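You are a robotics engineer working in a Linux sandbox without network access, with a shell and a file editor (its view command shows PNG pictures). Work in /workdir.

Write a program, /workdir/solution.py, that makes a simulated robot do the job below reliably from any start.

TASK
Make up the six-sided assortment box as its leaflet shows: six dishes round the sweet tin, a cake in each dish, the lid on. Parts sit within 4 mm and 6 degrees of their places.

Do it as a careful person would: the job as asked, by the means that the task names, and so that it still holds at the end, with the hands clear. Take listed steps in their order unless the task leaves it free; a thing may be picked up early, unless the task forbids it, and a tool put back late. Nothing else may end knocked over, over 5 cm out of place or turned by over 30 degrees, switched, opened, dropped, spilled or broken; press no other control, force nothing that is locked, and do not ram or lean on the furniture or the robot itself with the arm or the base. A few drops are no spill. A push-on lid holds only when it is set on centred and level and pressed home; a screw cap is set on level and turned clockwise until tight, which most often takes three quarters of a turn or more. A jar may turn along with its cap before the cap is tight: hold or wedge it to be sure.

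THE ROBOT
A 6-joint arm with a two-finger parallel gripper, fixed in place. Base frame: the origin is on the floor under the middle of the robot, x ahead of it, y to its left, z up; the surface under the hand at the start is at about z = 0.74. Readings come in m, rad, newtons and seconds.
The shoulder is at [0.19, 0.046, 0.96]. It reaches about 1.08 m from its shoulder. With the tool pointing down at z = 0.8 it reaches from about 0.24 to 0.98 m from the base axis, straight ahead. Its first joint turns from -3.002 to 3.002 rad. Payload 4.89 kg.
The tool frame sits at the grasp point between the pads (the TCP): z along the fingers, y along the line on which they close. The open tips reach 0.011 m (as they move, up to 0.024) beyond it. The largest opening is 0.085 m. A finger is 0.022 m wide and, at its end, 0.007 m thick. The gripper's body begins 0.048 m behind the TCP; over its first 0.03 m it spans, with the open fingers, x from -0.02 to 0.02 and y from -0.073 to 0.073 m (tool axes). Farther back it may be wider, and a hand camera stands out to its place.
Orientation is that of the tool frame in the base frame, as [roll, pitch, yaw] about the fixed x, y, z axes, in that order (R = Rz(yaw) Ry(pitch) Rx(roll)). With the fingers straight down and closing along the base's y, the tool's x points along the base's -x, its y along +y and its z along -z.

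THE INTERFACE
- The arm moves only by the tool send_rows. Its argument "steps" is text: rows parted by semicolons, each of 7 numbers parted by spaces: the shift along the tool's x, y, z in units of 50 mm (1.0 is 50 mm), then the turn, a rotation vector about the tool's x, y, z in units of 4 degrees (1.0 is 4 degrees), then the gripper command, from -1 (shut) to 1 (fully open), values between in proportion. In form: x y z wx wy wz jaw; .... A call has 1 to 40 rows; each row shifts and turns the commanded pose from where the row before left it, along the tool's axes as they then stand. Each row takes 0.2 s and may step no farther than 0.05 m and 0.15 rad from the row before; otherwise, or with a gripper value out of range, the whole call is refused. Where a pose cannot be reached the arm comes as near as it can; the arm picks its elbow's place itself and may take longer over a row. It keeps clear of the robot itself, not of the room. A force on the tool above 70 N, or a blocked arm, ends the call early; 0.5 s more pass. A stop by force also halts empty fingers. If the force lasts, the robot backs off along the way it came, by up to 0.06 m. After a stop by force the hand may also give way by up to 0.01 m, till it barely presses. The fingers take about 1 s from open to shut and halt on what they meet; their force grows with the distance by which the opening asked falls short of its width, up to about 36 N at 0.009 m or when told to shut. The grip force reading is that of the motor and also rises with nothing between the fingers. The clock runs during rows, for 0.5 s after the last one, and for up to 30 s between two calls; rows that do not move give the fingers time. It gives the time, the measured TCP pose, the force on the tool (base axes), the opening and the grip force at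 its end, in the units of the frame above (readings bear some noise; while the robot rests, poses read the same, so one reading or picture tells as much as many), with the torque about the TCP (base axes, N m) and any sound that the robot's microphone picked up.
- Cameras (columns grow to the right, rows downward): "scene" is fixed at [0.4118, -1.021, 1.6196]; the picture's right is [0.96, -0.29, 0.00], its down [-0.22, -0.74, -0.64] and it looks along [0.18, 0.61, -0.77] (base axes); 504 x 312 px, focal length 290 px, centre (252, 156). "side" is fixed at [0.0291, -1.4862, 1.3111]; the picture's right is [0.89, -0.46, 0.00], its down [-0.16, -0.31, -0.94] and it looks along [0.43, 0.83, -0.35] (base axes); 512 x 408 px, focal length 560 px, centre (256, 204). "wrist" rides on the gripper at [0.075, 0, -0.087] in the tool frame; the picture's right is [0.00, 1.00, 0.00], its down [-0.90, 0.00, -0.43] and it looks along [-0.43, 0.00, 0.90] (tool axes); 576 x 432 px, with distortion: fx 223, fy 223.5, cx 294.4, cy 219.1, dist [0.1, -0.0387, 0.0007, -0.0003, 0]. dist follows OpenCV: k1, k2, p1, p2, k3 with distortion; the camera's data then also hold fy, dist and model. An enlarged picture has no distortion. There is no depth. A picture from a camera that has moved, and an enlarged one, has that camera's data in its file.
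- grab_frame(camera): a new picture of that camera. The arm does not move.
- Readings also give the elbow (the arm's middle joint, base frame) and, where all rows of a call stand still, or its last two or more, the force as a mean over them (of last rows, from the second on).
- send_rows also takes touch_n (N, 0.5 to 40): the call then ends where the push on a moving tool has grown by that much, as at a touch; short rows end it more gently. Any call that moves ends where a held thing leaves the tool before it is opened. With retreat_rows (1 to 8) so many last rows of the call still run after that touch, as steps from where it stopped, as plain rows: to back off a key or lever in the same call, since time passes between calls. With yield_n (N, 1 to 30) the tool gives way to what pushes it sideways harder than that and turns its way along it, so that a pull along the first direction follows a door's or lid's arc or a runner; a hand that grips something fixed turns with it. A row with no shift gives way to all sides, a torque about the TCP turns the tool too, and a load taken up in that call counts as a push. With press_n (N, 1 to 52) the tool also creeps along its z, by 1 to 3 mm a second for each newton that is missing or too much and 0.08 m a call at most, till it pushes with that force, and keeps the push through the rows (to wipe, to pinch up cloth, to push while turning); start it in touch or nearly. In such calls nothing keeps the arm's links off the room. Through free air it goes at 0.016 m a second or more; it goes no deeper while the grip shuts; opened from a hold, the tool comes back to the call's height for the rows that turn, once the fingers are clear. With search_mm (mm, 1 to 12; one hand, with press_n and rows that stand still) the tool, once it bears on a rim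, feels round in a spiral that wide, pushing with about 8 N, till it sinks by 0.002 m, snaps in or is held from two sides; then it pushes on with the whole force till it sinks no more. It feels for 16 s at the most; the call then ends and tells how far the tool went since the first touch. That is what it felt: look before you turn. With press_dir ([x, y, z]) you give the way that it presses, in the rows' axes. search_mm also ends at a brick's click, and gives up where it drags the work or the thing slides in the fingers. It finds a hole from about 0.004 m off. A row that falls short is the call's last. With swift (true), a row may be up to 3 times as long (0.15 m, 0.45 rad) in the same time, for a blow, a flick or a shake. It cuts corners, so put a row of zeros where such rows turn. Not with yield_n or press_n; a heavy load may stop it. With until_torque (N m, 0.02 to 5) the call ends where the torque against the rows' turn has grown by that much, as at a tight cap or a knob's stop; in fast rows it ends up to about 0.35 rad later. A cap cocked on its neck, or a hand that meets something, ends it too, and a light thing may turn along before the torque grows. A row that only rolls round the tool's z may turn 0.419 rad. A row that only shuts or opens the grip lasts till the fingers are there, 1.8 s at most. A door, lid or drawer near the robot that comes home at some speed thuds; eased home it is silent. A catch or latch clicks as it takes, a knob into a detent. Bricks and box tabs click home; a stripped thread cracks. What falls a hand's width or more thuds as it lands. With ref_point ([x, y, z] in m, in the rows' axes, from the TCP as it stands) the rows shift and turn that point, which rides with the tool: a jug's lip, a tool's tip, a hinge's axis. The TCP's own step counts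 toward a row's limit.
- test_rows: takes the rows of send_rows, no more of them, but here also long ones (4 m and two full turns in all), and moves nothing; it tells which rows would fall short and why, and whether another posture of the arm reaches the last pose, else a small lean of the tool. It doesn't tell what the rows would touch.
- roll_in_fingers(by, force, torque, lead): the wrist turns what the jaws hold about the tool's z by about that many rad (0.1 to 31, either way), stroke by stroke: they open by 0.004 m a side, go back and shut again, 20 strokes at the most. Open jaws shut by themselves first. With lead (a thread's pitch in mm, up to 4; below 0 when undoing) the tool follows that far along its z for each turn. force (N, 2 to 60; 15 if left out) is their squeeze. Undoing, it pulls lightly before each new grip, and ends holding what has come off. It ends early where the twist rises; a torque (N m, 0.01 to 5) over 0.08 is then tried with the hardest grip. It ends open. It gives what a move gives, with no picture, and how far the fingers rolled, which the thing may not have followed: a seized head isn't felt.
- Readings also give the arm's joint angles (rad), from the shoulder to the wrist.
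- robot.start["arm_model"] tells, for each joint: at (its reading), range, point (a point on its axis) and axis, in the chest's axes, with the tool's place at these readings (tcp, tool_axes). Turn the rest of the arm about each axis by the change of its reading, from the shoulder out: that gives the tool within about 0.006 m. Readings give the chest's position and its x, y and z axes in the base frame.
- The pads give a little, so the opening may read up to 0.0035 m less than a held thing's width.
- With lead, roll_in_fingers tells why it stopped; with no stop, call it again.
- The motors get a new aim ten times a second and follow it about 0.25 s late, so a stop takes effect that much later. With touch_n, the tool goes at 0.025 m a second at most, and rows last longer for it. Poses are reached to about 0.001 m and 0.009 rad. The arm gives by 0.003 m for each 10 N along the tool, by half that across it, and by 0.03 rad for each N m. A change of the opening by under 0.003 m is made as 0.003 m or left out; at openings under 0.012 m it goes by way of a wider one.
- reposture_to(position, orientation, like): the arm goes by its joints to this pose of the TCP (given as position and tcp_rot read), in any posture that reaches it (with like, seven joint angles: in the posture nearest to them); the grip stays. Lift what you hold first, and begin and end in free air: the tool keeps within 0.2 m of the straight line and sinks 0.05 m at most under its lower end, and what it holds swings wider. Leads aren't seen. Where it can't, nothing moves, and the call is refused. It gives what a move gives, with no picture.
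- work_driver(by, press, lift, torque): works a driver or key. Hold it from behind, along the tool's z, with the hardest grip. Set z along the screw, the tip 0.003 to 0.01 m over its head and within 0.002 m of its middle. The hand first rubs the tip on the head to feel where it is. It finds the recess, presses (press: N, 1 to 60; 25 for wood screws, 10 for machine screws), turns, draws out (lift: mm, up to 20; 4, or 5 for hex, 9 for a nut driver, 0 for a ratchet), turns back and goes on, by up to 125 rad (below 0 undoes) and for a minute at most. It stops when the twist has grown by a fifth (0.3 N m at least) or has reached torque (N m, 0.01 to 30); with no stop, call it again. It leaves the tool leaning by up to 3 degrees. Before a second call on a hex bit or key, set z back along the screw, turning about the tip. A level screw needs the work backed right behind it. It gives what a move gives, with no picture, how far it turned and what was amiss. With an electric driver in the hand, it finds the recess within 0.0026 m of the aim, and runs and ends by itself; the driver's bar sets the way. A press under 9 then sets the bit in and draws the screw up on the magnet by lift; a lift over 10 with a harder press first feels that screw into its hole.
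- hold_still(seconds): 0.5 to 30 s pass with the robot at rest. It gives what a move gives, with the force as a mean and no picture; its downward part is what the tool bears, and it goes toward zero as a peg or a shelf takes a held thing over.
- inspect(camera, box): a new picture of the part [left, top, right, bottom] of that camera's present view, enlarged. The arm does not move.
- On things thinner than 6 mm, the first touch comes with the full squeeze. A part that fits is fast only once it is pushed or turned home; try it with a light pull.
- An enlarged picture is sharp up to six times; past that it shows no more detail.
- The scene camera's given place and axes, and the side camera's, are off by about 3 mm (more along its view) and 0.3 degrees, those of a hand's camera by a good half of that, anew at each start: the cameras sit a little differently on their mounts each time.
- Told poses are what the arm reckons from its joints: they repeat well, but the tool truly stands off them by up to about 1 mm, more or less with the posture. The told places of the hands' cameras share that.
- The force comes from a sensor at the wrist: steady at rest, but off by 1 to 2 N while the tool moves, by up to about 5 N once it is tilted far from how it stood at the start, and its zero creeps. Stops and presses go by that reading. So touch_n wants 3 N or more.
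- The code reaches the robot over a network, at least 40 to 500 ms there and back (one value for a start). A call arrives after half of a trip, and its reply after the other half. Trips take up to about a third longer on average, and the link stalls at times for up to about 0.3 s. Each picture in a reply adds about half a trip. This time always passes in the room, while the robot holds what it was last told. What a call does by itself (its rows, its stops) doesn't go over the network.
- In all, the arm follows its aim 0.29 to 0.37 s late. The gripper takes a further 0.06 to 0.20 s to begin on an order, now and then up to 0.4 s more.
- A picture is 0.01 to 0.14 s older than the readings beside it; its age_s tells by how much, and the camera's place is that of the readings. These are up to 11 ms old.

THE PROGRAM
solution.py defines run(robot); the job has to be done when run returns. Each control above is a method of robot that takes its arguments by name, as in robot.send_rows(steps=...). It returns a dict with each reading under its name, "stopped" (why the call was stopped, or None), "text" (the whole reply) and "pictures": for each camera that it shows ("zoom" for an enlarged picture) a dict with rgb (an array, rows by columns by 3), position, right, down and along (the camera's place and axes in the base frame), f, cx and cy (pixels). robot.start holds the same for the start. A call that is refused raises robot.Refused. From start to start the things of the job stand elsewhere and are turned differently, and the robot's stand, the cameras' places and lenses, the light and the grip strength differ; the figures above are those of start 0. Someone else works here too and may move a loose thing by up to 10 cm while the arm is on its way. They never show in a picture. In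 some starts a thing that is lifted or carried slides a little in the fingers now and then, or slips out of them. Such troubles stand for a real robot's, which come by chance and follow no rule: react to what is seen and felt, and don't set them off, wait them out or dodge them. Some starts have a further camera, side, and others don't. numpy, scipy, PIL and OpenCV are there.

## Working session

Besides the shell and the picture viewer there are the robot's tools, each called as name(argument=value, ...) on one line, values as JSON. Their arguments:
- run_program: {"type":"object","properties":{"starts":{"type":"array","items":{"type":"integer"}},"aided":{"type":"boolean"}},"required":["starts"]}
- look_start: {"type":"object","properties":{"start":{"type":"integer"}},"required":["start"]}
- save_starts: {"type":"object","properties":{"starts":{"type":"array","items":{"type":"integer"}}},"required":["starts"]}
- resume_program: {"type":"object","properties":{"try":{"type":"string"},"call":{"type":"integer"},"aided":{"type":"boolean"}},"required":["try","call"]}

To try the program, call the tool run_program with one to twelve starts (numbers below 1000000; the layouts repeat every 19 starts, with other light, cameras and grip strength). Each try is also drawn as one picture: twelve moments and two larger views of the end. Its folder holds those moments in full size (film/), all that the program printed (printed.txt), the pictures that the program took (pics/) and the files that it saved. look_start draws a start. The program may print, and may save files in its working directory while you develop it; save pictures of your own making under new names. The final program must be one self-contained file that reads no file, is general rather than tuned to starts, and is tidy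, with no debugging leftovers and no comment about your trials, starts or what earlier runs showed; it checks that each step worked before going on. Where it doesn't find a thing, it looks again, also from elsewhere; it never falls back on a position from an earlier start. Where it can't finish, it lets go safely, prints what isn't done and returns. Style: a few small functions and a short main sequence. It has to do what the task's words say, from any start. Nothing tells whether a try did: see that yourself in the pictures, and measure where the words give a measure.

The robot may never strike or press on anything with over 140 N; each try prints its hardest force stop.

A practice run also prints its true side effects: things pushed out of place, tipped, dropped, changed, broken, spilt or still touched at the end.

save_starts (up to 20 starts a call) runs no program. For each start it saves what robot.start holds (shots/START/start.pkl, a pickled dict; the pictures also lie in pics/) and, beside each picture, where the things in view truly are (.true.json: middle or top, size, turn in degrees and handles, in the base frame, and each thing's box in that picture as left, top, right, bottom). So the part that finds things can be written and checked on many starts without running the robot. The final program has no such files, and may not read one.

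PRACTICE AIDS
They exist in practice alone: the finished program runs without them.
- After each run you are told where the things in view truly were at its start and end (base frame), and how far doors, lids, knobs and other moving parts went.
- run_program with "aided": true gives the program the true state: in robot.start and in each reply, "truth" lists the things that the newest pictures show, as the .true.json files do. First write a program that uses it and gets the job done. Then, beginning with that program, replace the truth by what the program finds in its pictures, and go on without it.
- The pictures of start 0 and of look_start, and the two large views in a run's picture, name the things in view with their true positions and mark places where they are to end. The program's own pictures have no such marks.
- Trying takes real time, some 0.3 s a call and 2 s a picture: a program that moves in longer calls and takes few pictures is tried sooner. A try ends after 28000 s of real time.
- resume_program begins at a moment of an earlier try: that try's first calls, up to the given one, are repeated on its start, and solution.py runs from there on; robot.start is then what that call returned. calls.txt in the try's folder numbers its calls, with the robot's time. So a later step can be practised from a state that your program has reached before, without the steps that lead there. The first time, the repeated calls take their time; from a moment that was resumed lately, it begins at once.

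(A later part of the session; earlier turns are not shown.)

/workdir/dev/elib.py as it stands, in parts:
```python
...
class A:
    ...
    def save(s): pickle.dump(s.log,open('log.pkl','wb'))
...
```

View /workdir/dev/end053.png

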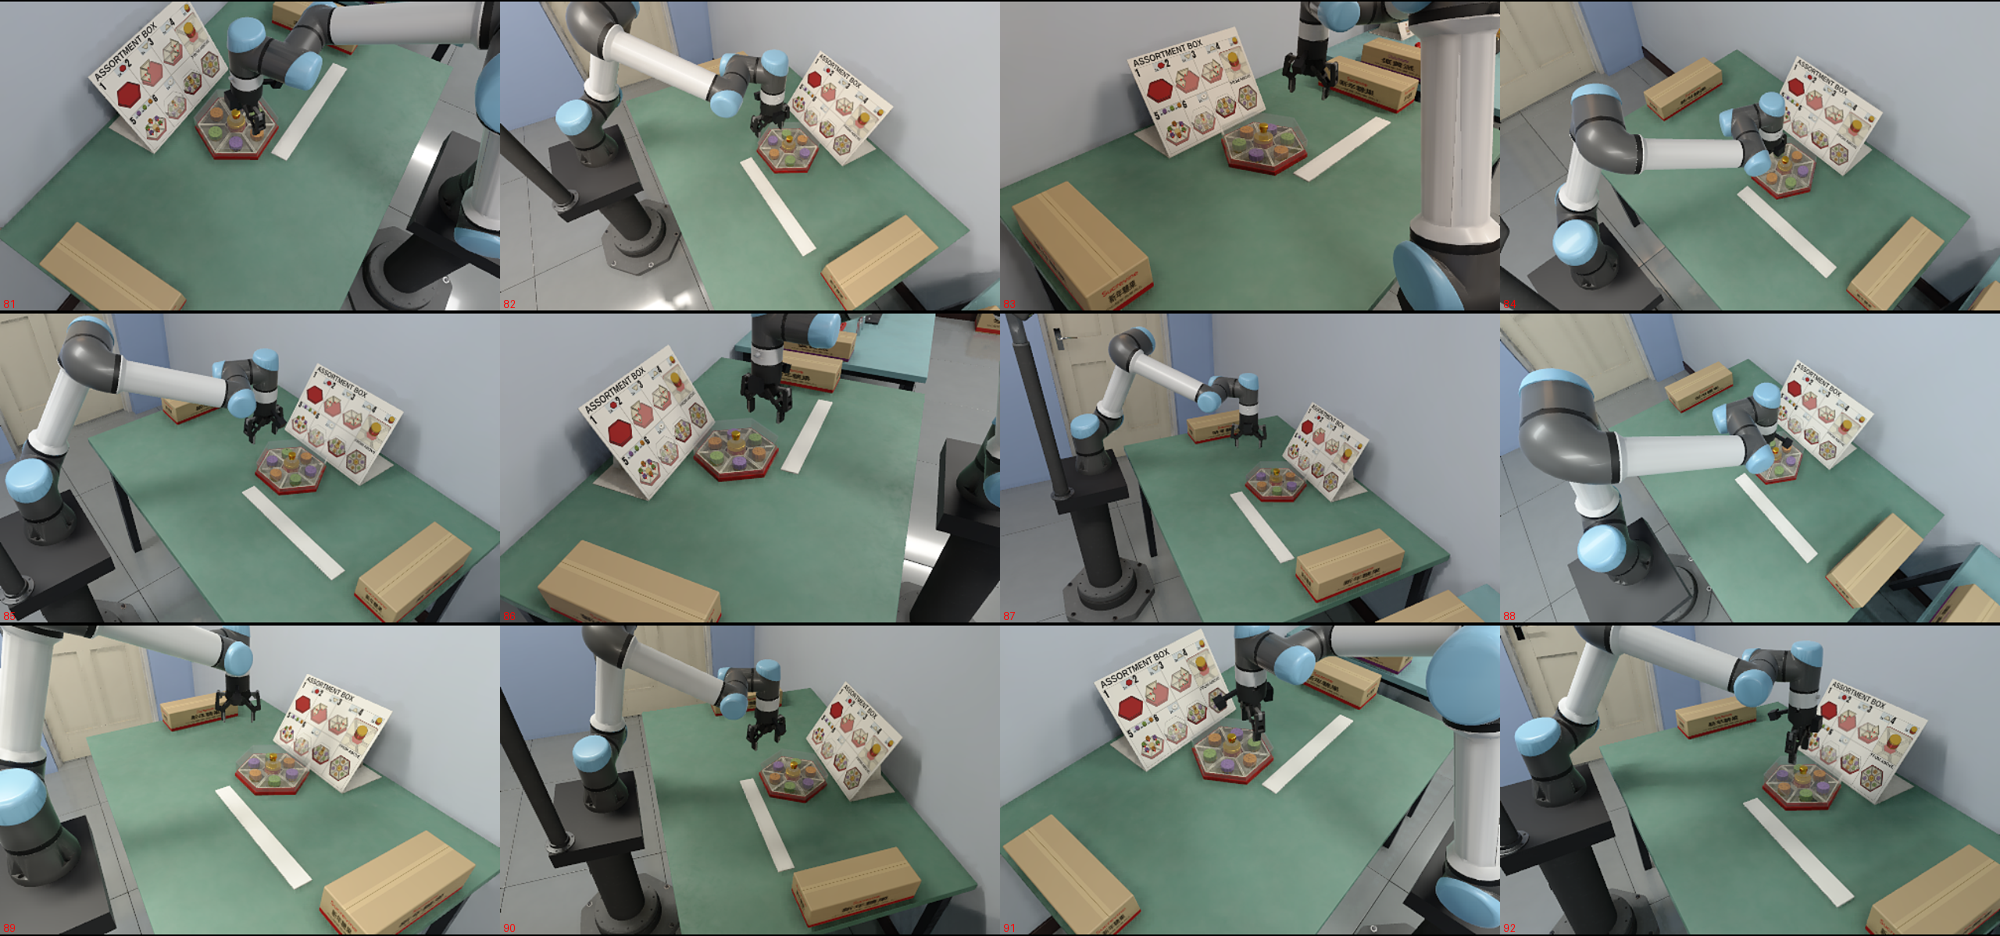

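View /workdir/dev/end053b.png

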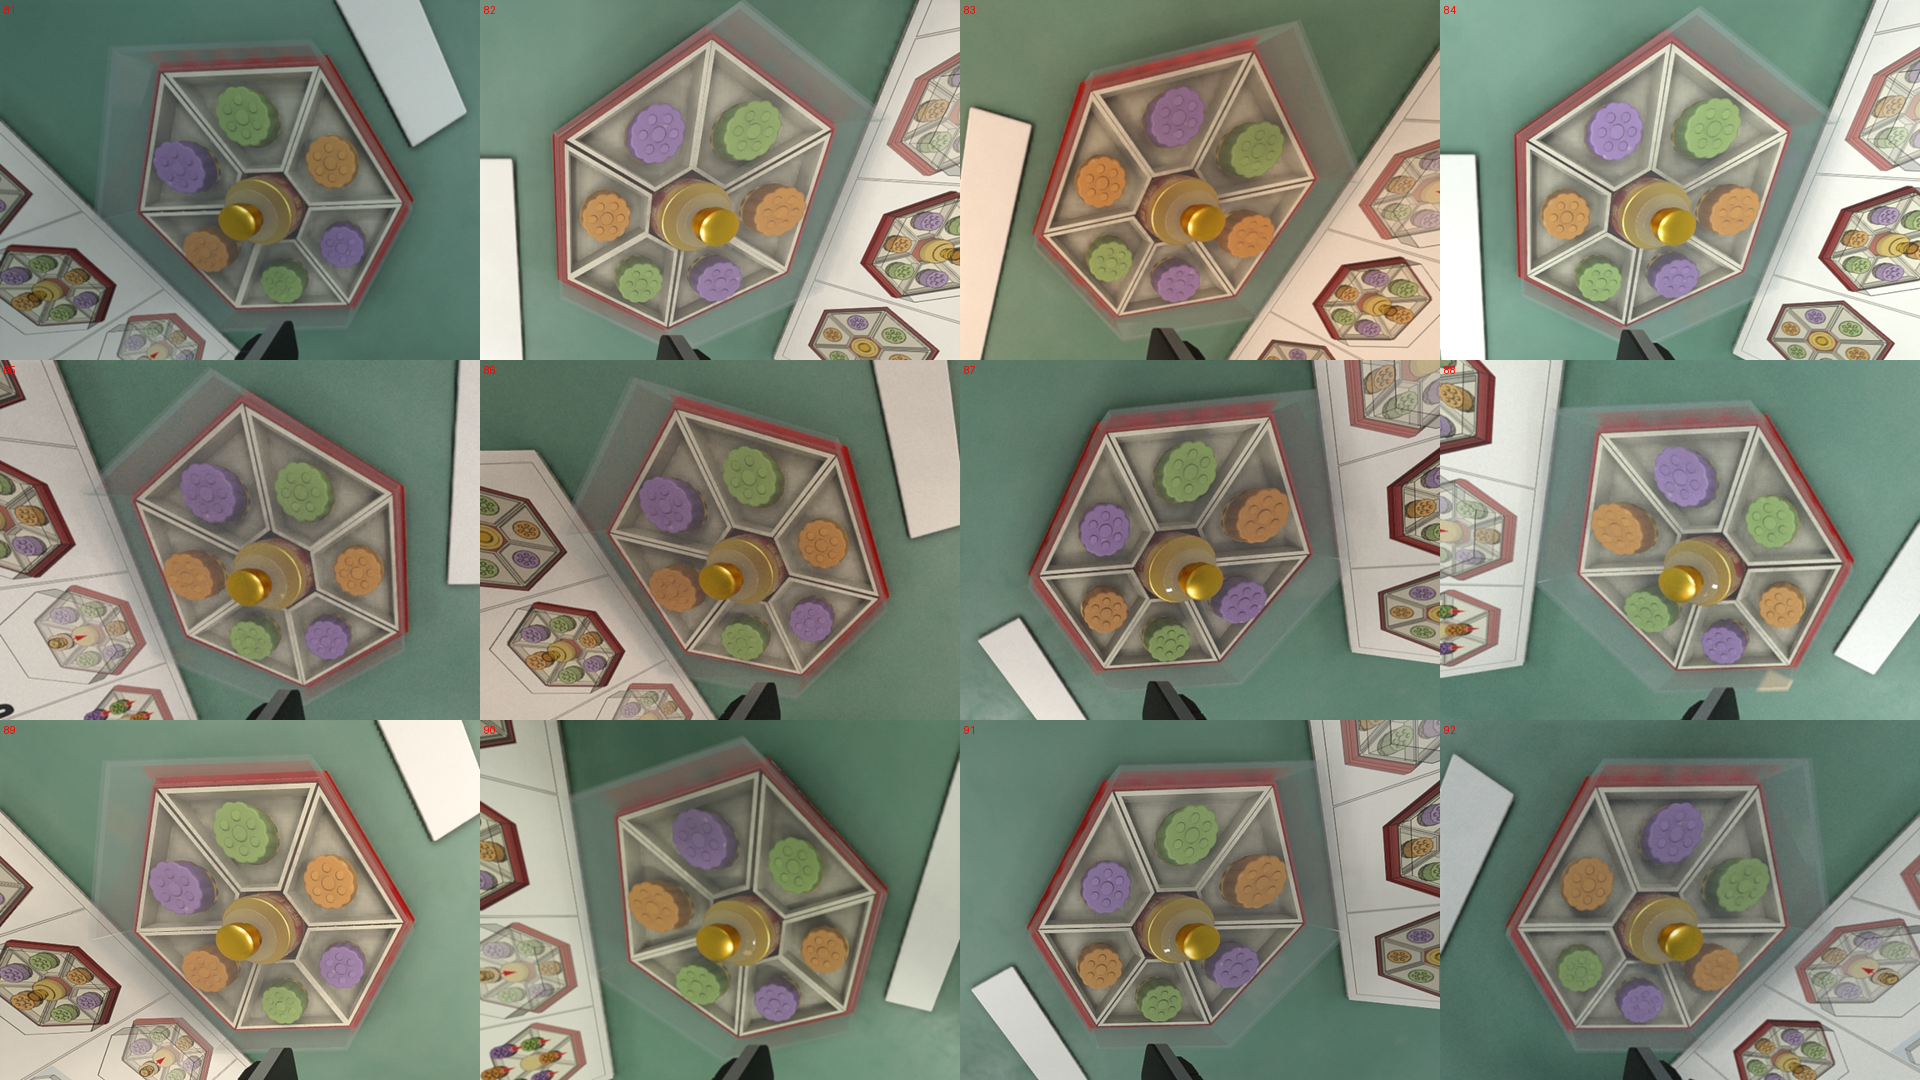

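```bash
cd /workdir && cat dev/ps.py; tail -130 runs/053_start88/calls.txt | cut -c1-170; python - <<'E'
import glob
from PIL import Image, ImageDraw
fs=sorted(glob.glob('runs/053_start88/pics/*.png'))[-30:]
M=Image.new('RGB',(330*6,250*5))
for i,f in enumerate(fs):
    t=Image.open(f).convert('RGB').resize((330,250)); ImageDraw.Draw(t).text((4,4),f.split('/')[-1],fill=(255,0,0)); M.paste(t,((i%6)*330,(i//6)*250))
M.save('dev/s88_last.png')
E
```

```text
import glob,sys
from PIL import Image, ImageDraw
d,a,b=sys.argv[1],float(sys.argv[2]),float(sys.argv[3]); nc=int(sys.argv[4]) if len(sys.argv)>4 else 6; W=1280//nc; H=W*3//4
fs=sorted(glob.glob(f'runs/{d}/pics/*_zoom.png')); ts=[float(l.split()[1]) for l in open(f'runs/{d}/calls.txt') if 'inspect' in l]
sel=[(t,f) for t,f in zip(ts,fs) if a<t<b][:nc*5]
o=Image.new('RGB',(1280,H*((len(sel)+nc-1)//nc)))
for i,(t,f) in enumerate(sel):
    im=Image.open(f).convert('RGB'); im.thumbnail((W,H)); ImageDraw.Draw(im).text((2,2),'%d #%s'%(t,f[-12:-9]),fill=(255,255,0)); o.paste(im,(i%nc*W,i//nc*H))
o.save('dev/z.png'); print(len(sel))
444 905.7 s inspect
445 908.0 s send_rows
446 908.3 s inspect
447 912.7 s send_rows
448 913.0 s inspect
449 915.6 s send_rows
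450 917.3 s send_rows
451 918.4 s send_rows
452 920.3 s send_rows
453 920.6 s inspect
454 924.9 s send_rows
455 925.3 s inspect
456 926.8 s send_rows
457 929.9 s send_rows
458 931.3 s send_rows
459 932.4 s send_rows
460 934.3 s send_rows
461 937.6 s send_rows
462 937.9 s inspect
463 940.2 s send_rows
464 940.5 s inspect
465 946.5 s send_rows
466 946.8 s inspect
467 949.1 s send_rows
468 949.5 s inspect
469 953.1 s send_rows
470 953.4 s inspect
471 955.9 s send_rows
472 957.9 s send_rows
473 959.1 s send_rows
474 961.0 s send_rows
475 961.4 s inspect
476 965.1 s send_rows
477 965.4 s inspect
478 966.9 s send_rows
479 970.1 s send_rows
480 971.4 s send_rows
481 972.5 s send_rows
482 974.4 s send_rows
483 977.9 s send_rows
484 978.3 s inspect
485 980.5 s send_rows
486 980.9 s inspect
487 987.5 s send_rows
488 987.9 s inspect
489 990.2 s send_rows
490 990.5 s inspect
491 994.0 s send_rows
492 994.3 s inspect
493 996.8 s send_rows
494 998.5 s send_rows
495 999.7 s send_rows
496 1001.6 s send_rows
497 1001.9 s inspect
498 1007.0 s send_rows
499 1007.3 s inspect
500 1008.9 s send_rows
501 1012.0 s send_rows
502 1013.4 s send_rows
503 1014.5 s send_rows
504 1016.5 s send_rows
505 1019.8 s send_rows
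506 1020.2 s inspect
507 1022.5 s send_rows
508 1022.9 s inspect
509 1029.2 s send_rows
510 1029.4 s inspect
511 1031.7 s send_rows
512 1032.1 s inspect
513 1035.7 s send_rows
514 1036.0 s inspect
515 1038.7 s send_rows
516 1041.2 s send_rows
517 1042.3 s send_rows
518 1044.3 s send_rows
519 1044.6 s inspect
520 1048.6 s send_rows
521 1048.9 s inspect
522 1050.5 s send_rows
523 1052.7 s send_rows
524 1054.0 s send_rows
525 1055.7 s send_rows
526 1056.0 s inspect
527 1057.6 s send_rows
528 1060.3 s send_rows
529 1061.7 s send_rows
530 1063.3 s send_rows
531 1063.7 s inspect
532 1065.3 s send_rows
533 1068.0 s send_rows
534 1069.3 s send_rows
535 1071.1 s send_rows
536 1071.5 s inspect
537 1073.0 s send_rows
538 1075.7 s send_rows
539 1077.1 s send_rows
540 1078.3 s send_rows
541 1079.4 s send_rows
542 1083.6 s send_rows
543 1086.8 s send_rows
544 1088.3 s send_rows
545 1089.4 s send_rows
546 1091.1 s send_rows
547 1095.1 s send_rows
548 1095.4 s inspect
549 1097.7 s send_rows
550 1098.1 s inspect
551 1103.9 s send_rows
552 1104.3 s inspect
553 1106.6 s send_rows
554 1107.2 s inspect
555 1110.7 s send_rows
556 1110.9 s inspect
557 1113.7 s send_rows
558 1116.0 s send_rows
559 1117.2 s send_rows
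560 1119.1 s send_rows
561 1119.4 s inspect
562 1123.5 s send_rows
563 1123.8 s inspect
564 1125.3 s send_rows
565 1128.5 s send_rows
566 1131.4 s send_rows
567 1133.7 s send_rows
568 1134.8 s send_rows
569 1136.8 s send_rows
570 1139.6 s send_rows
571 1139.9 s inspect
572 1142.2 s send_rows
573 1142.4 s inspect
```

View /workdir/dev/s88_last.png

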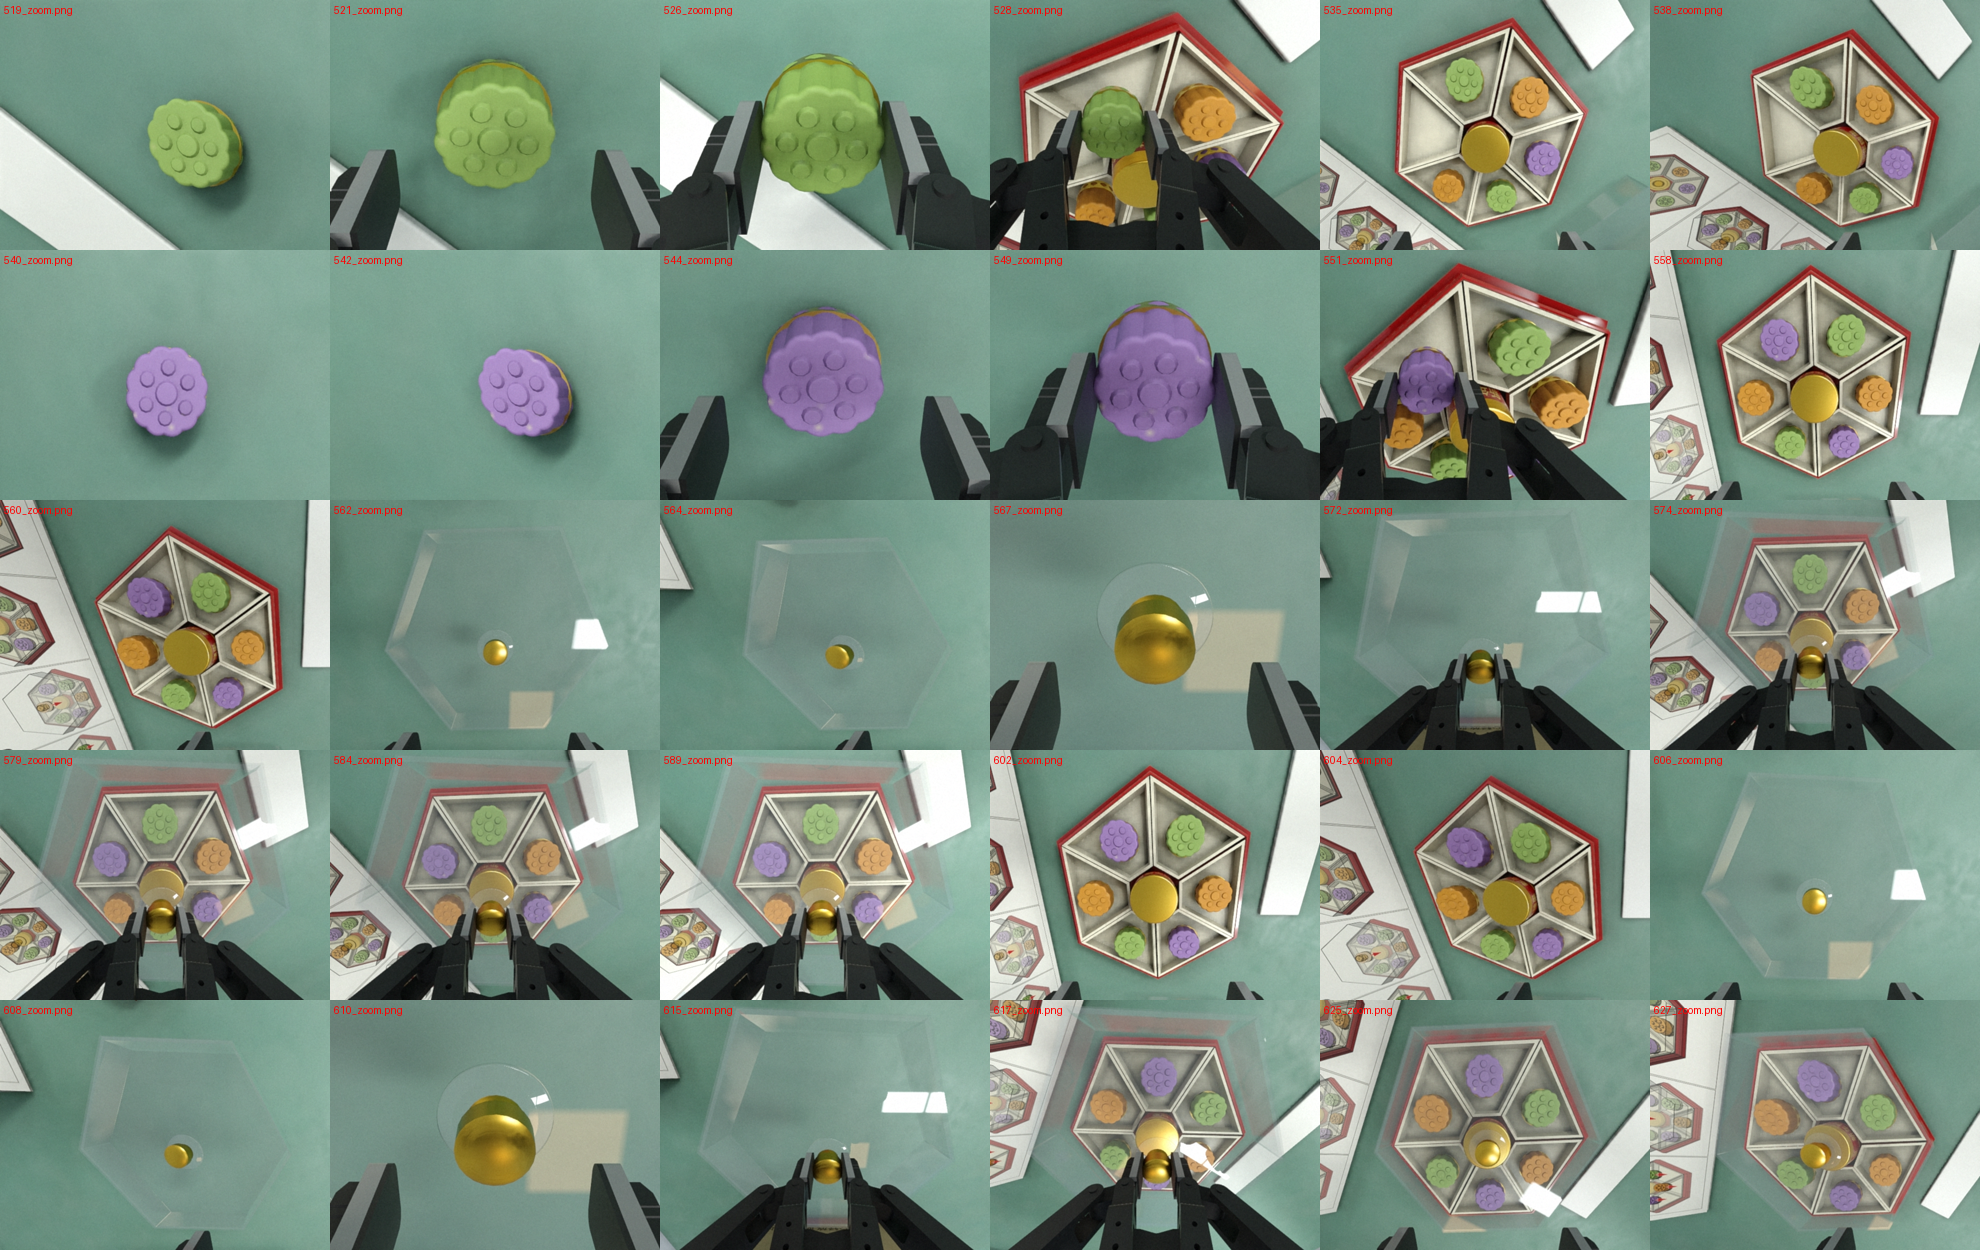

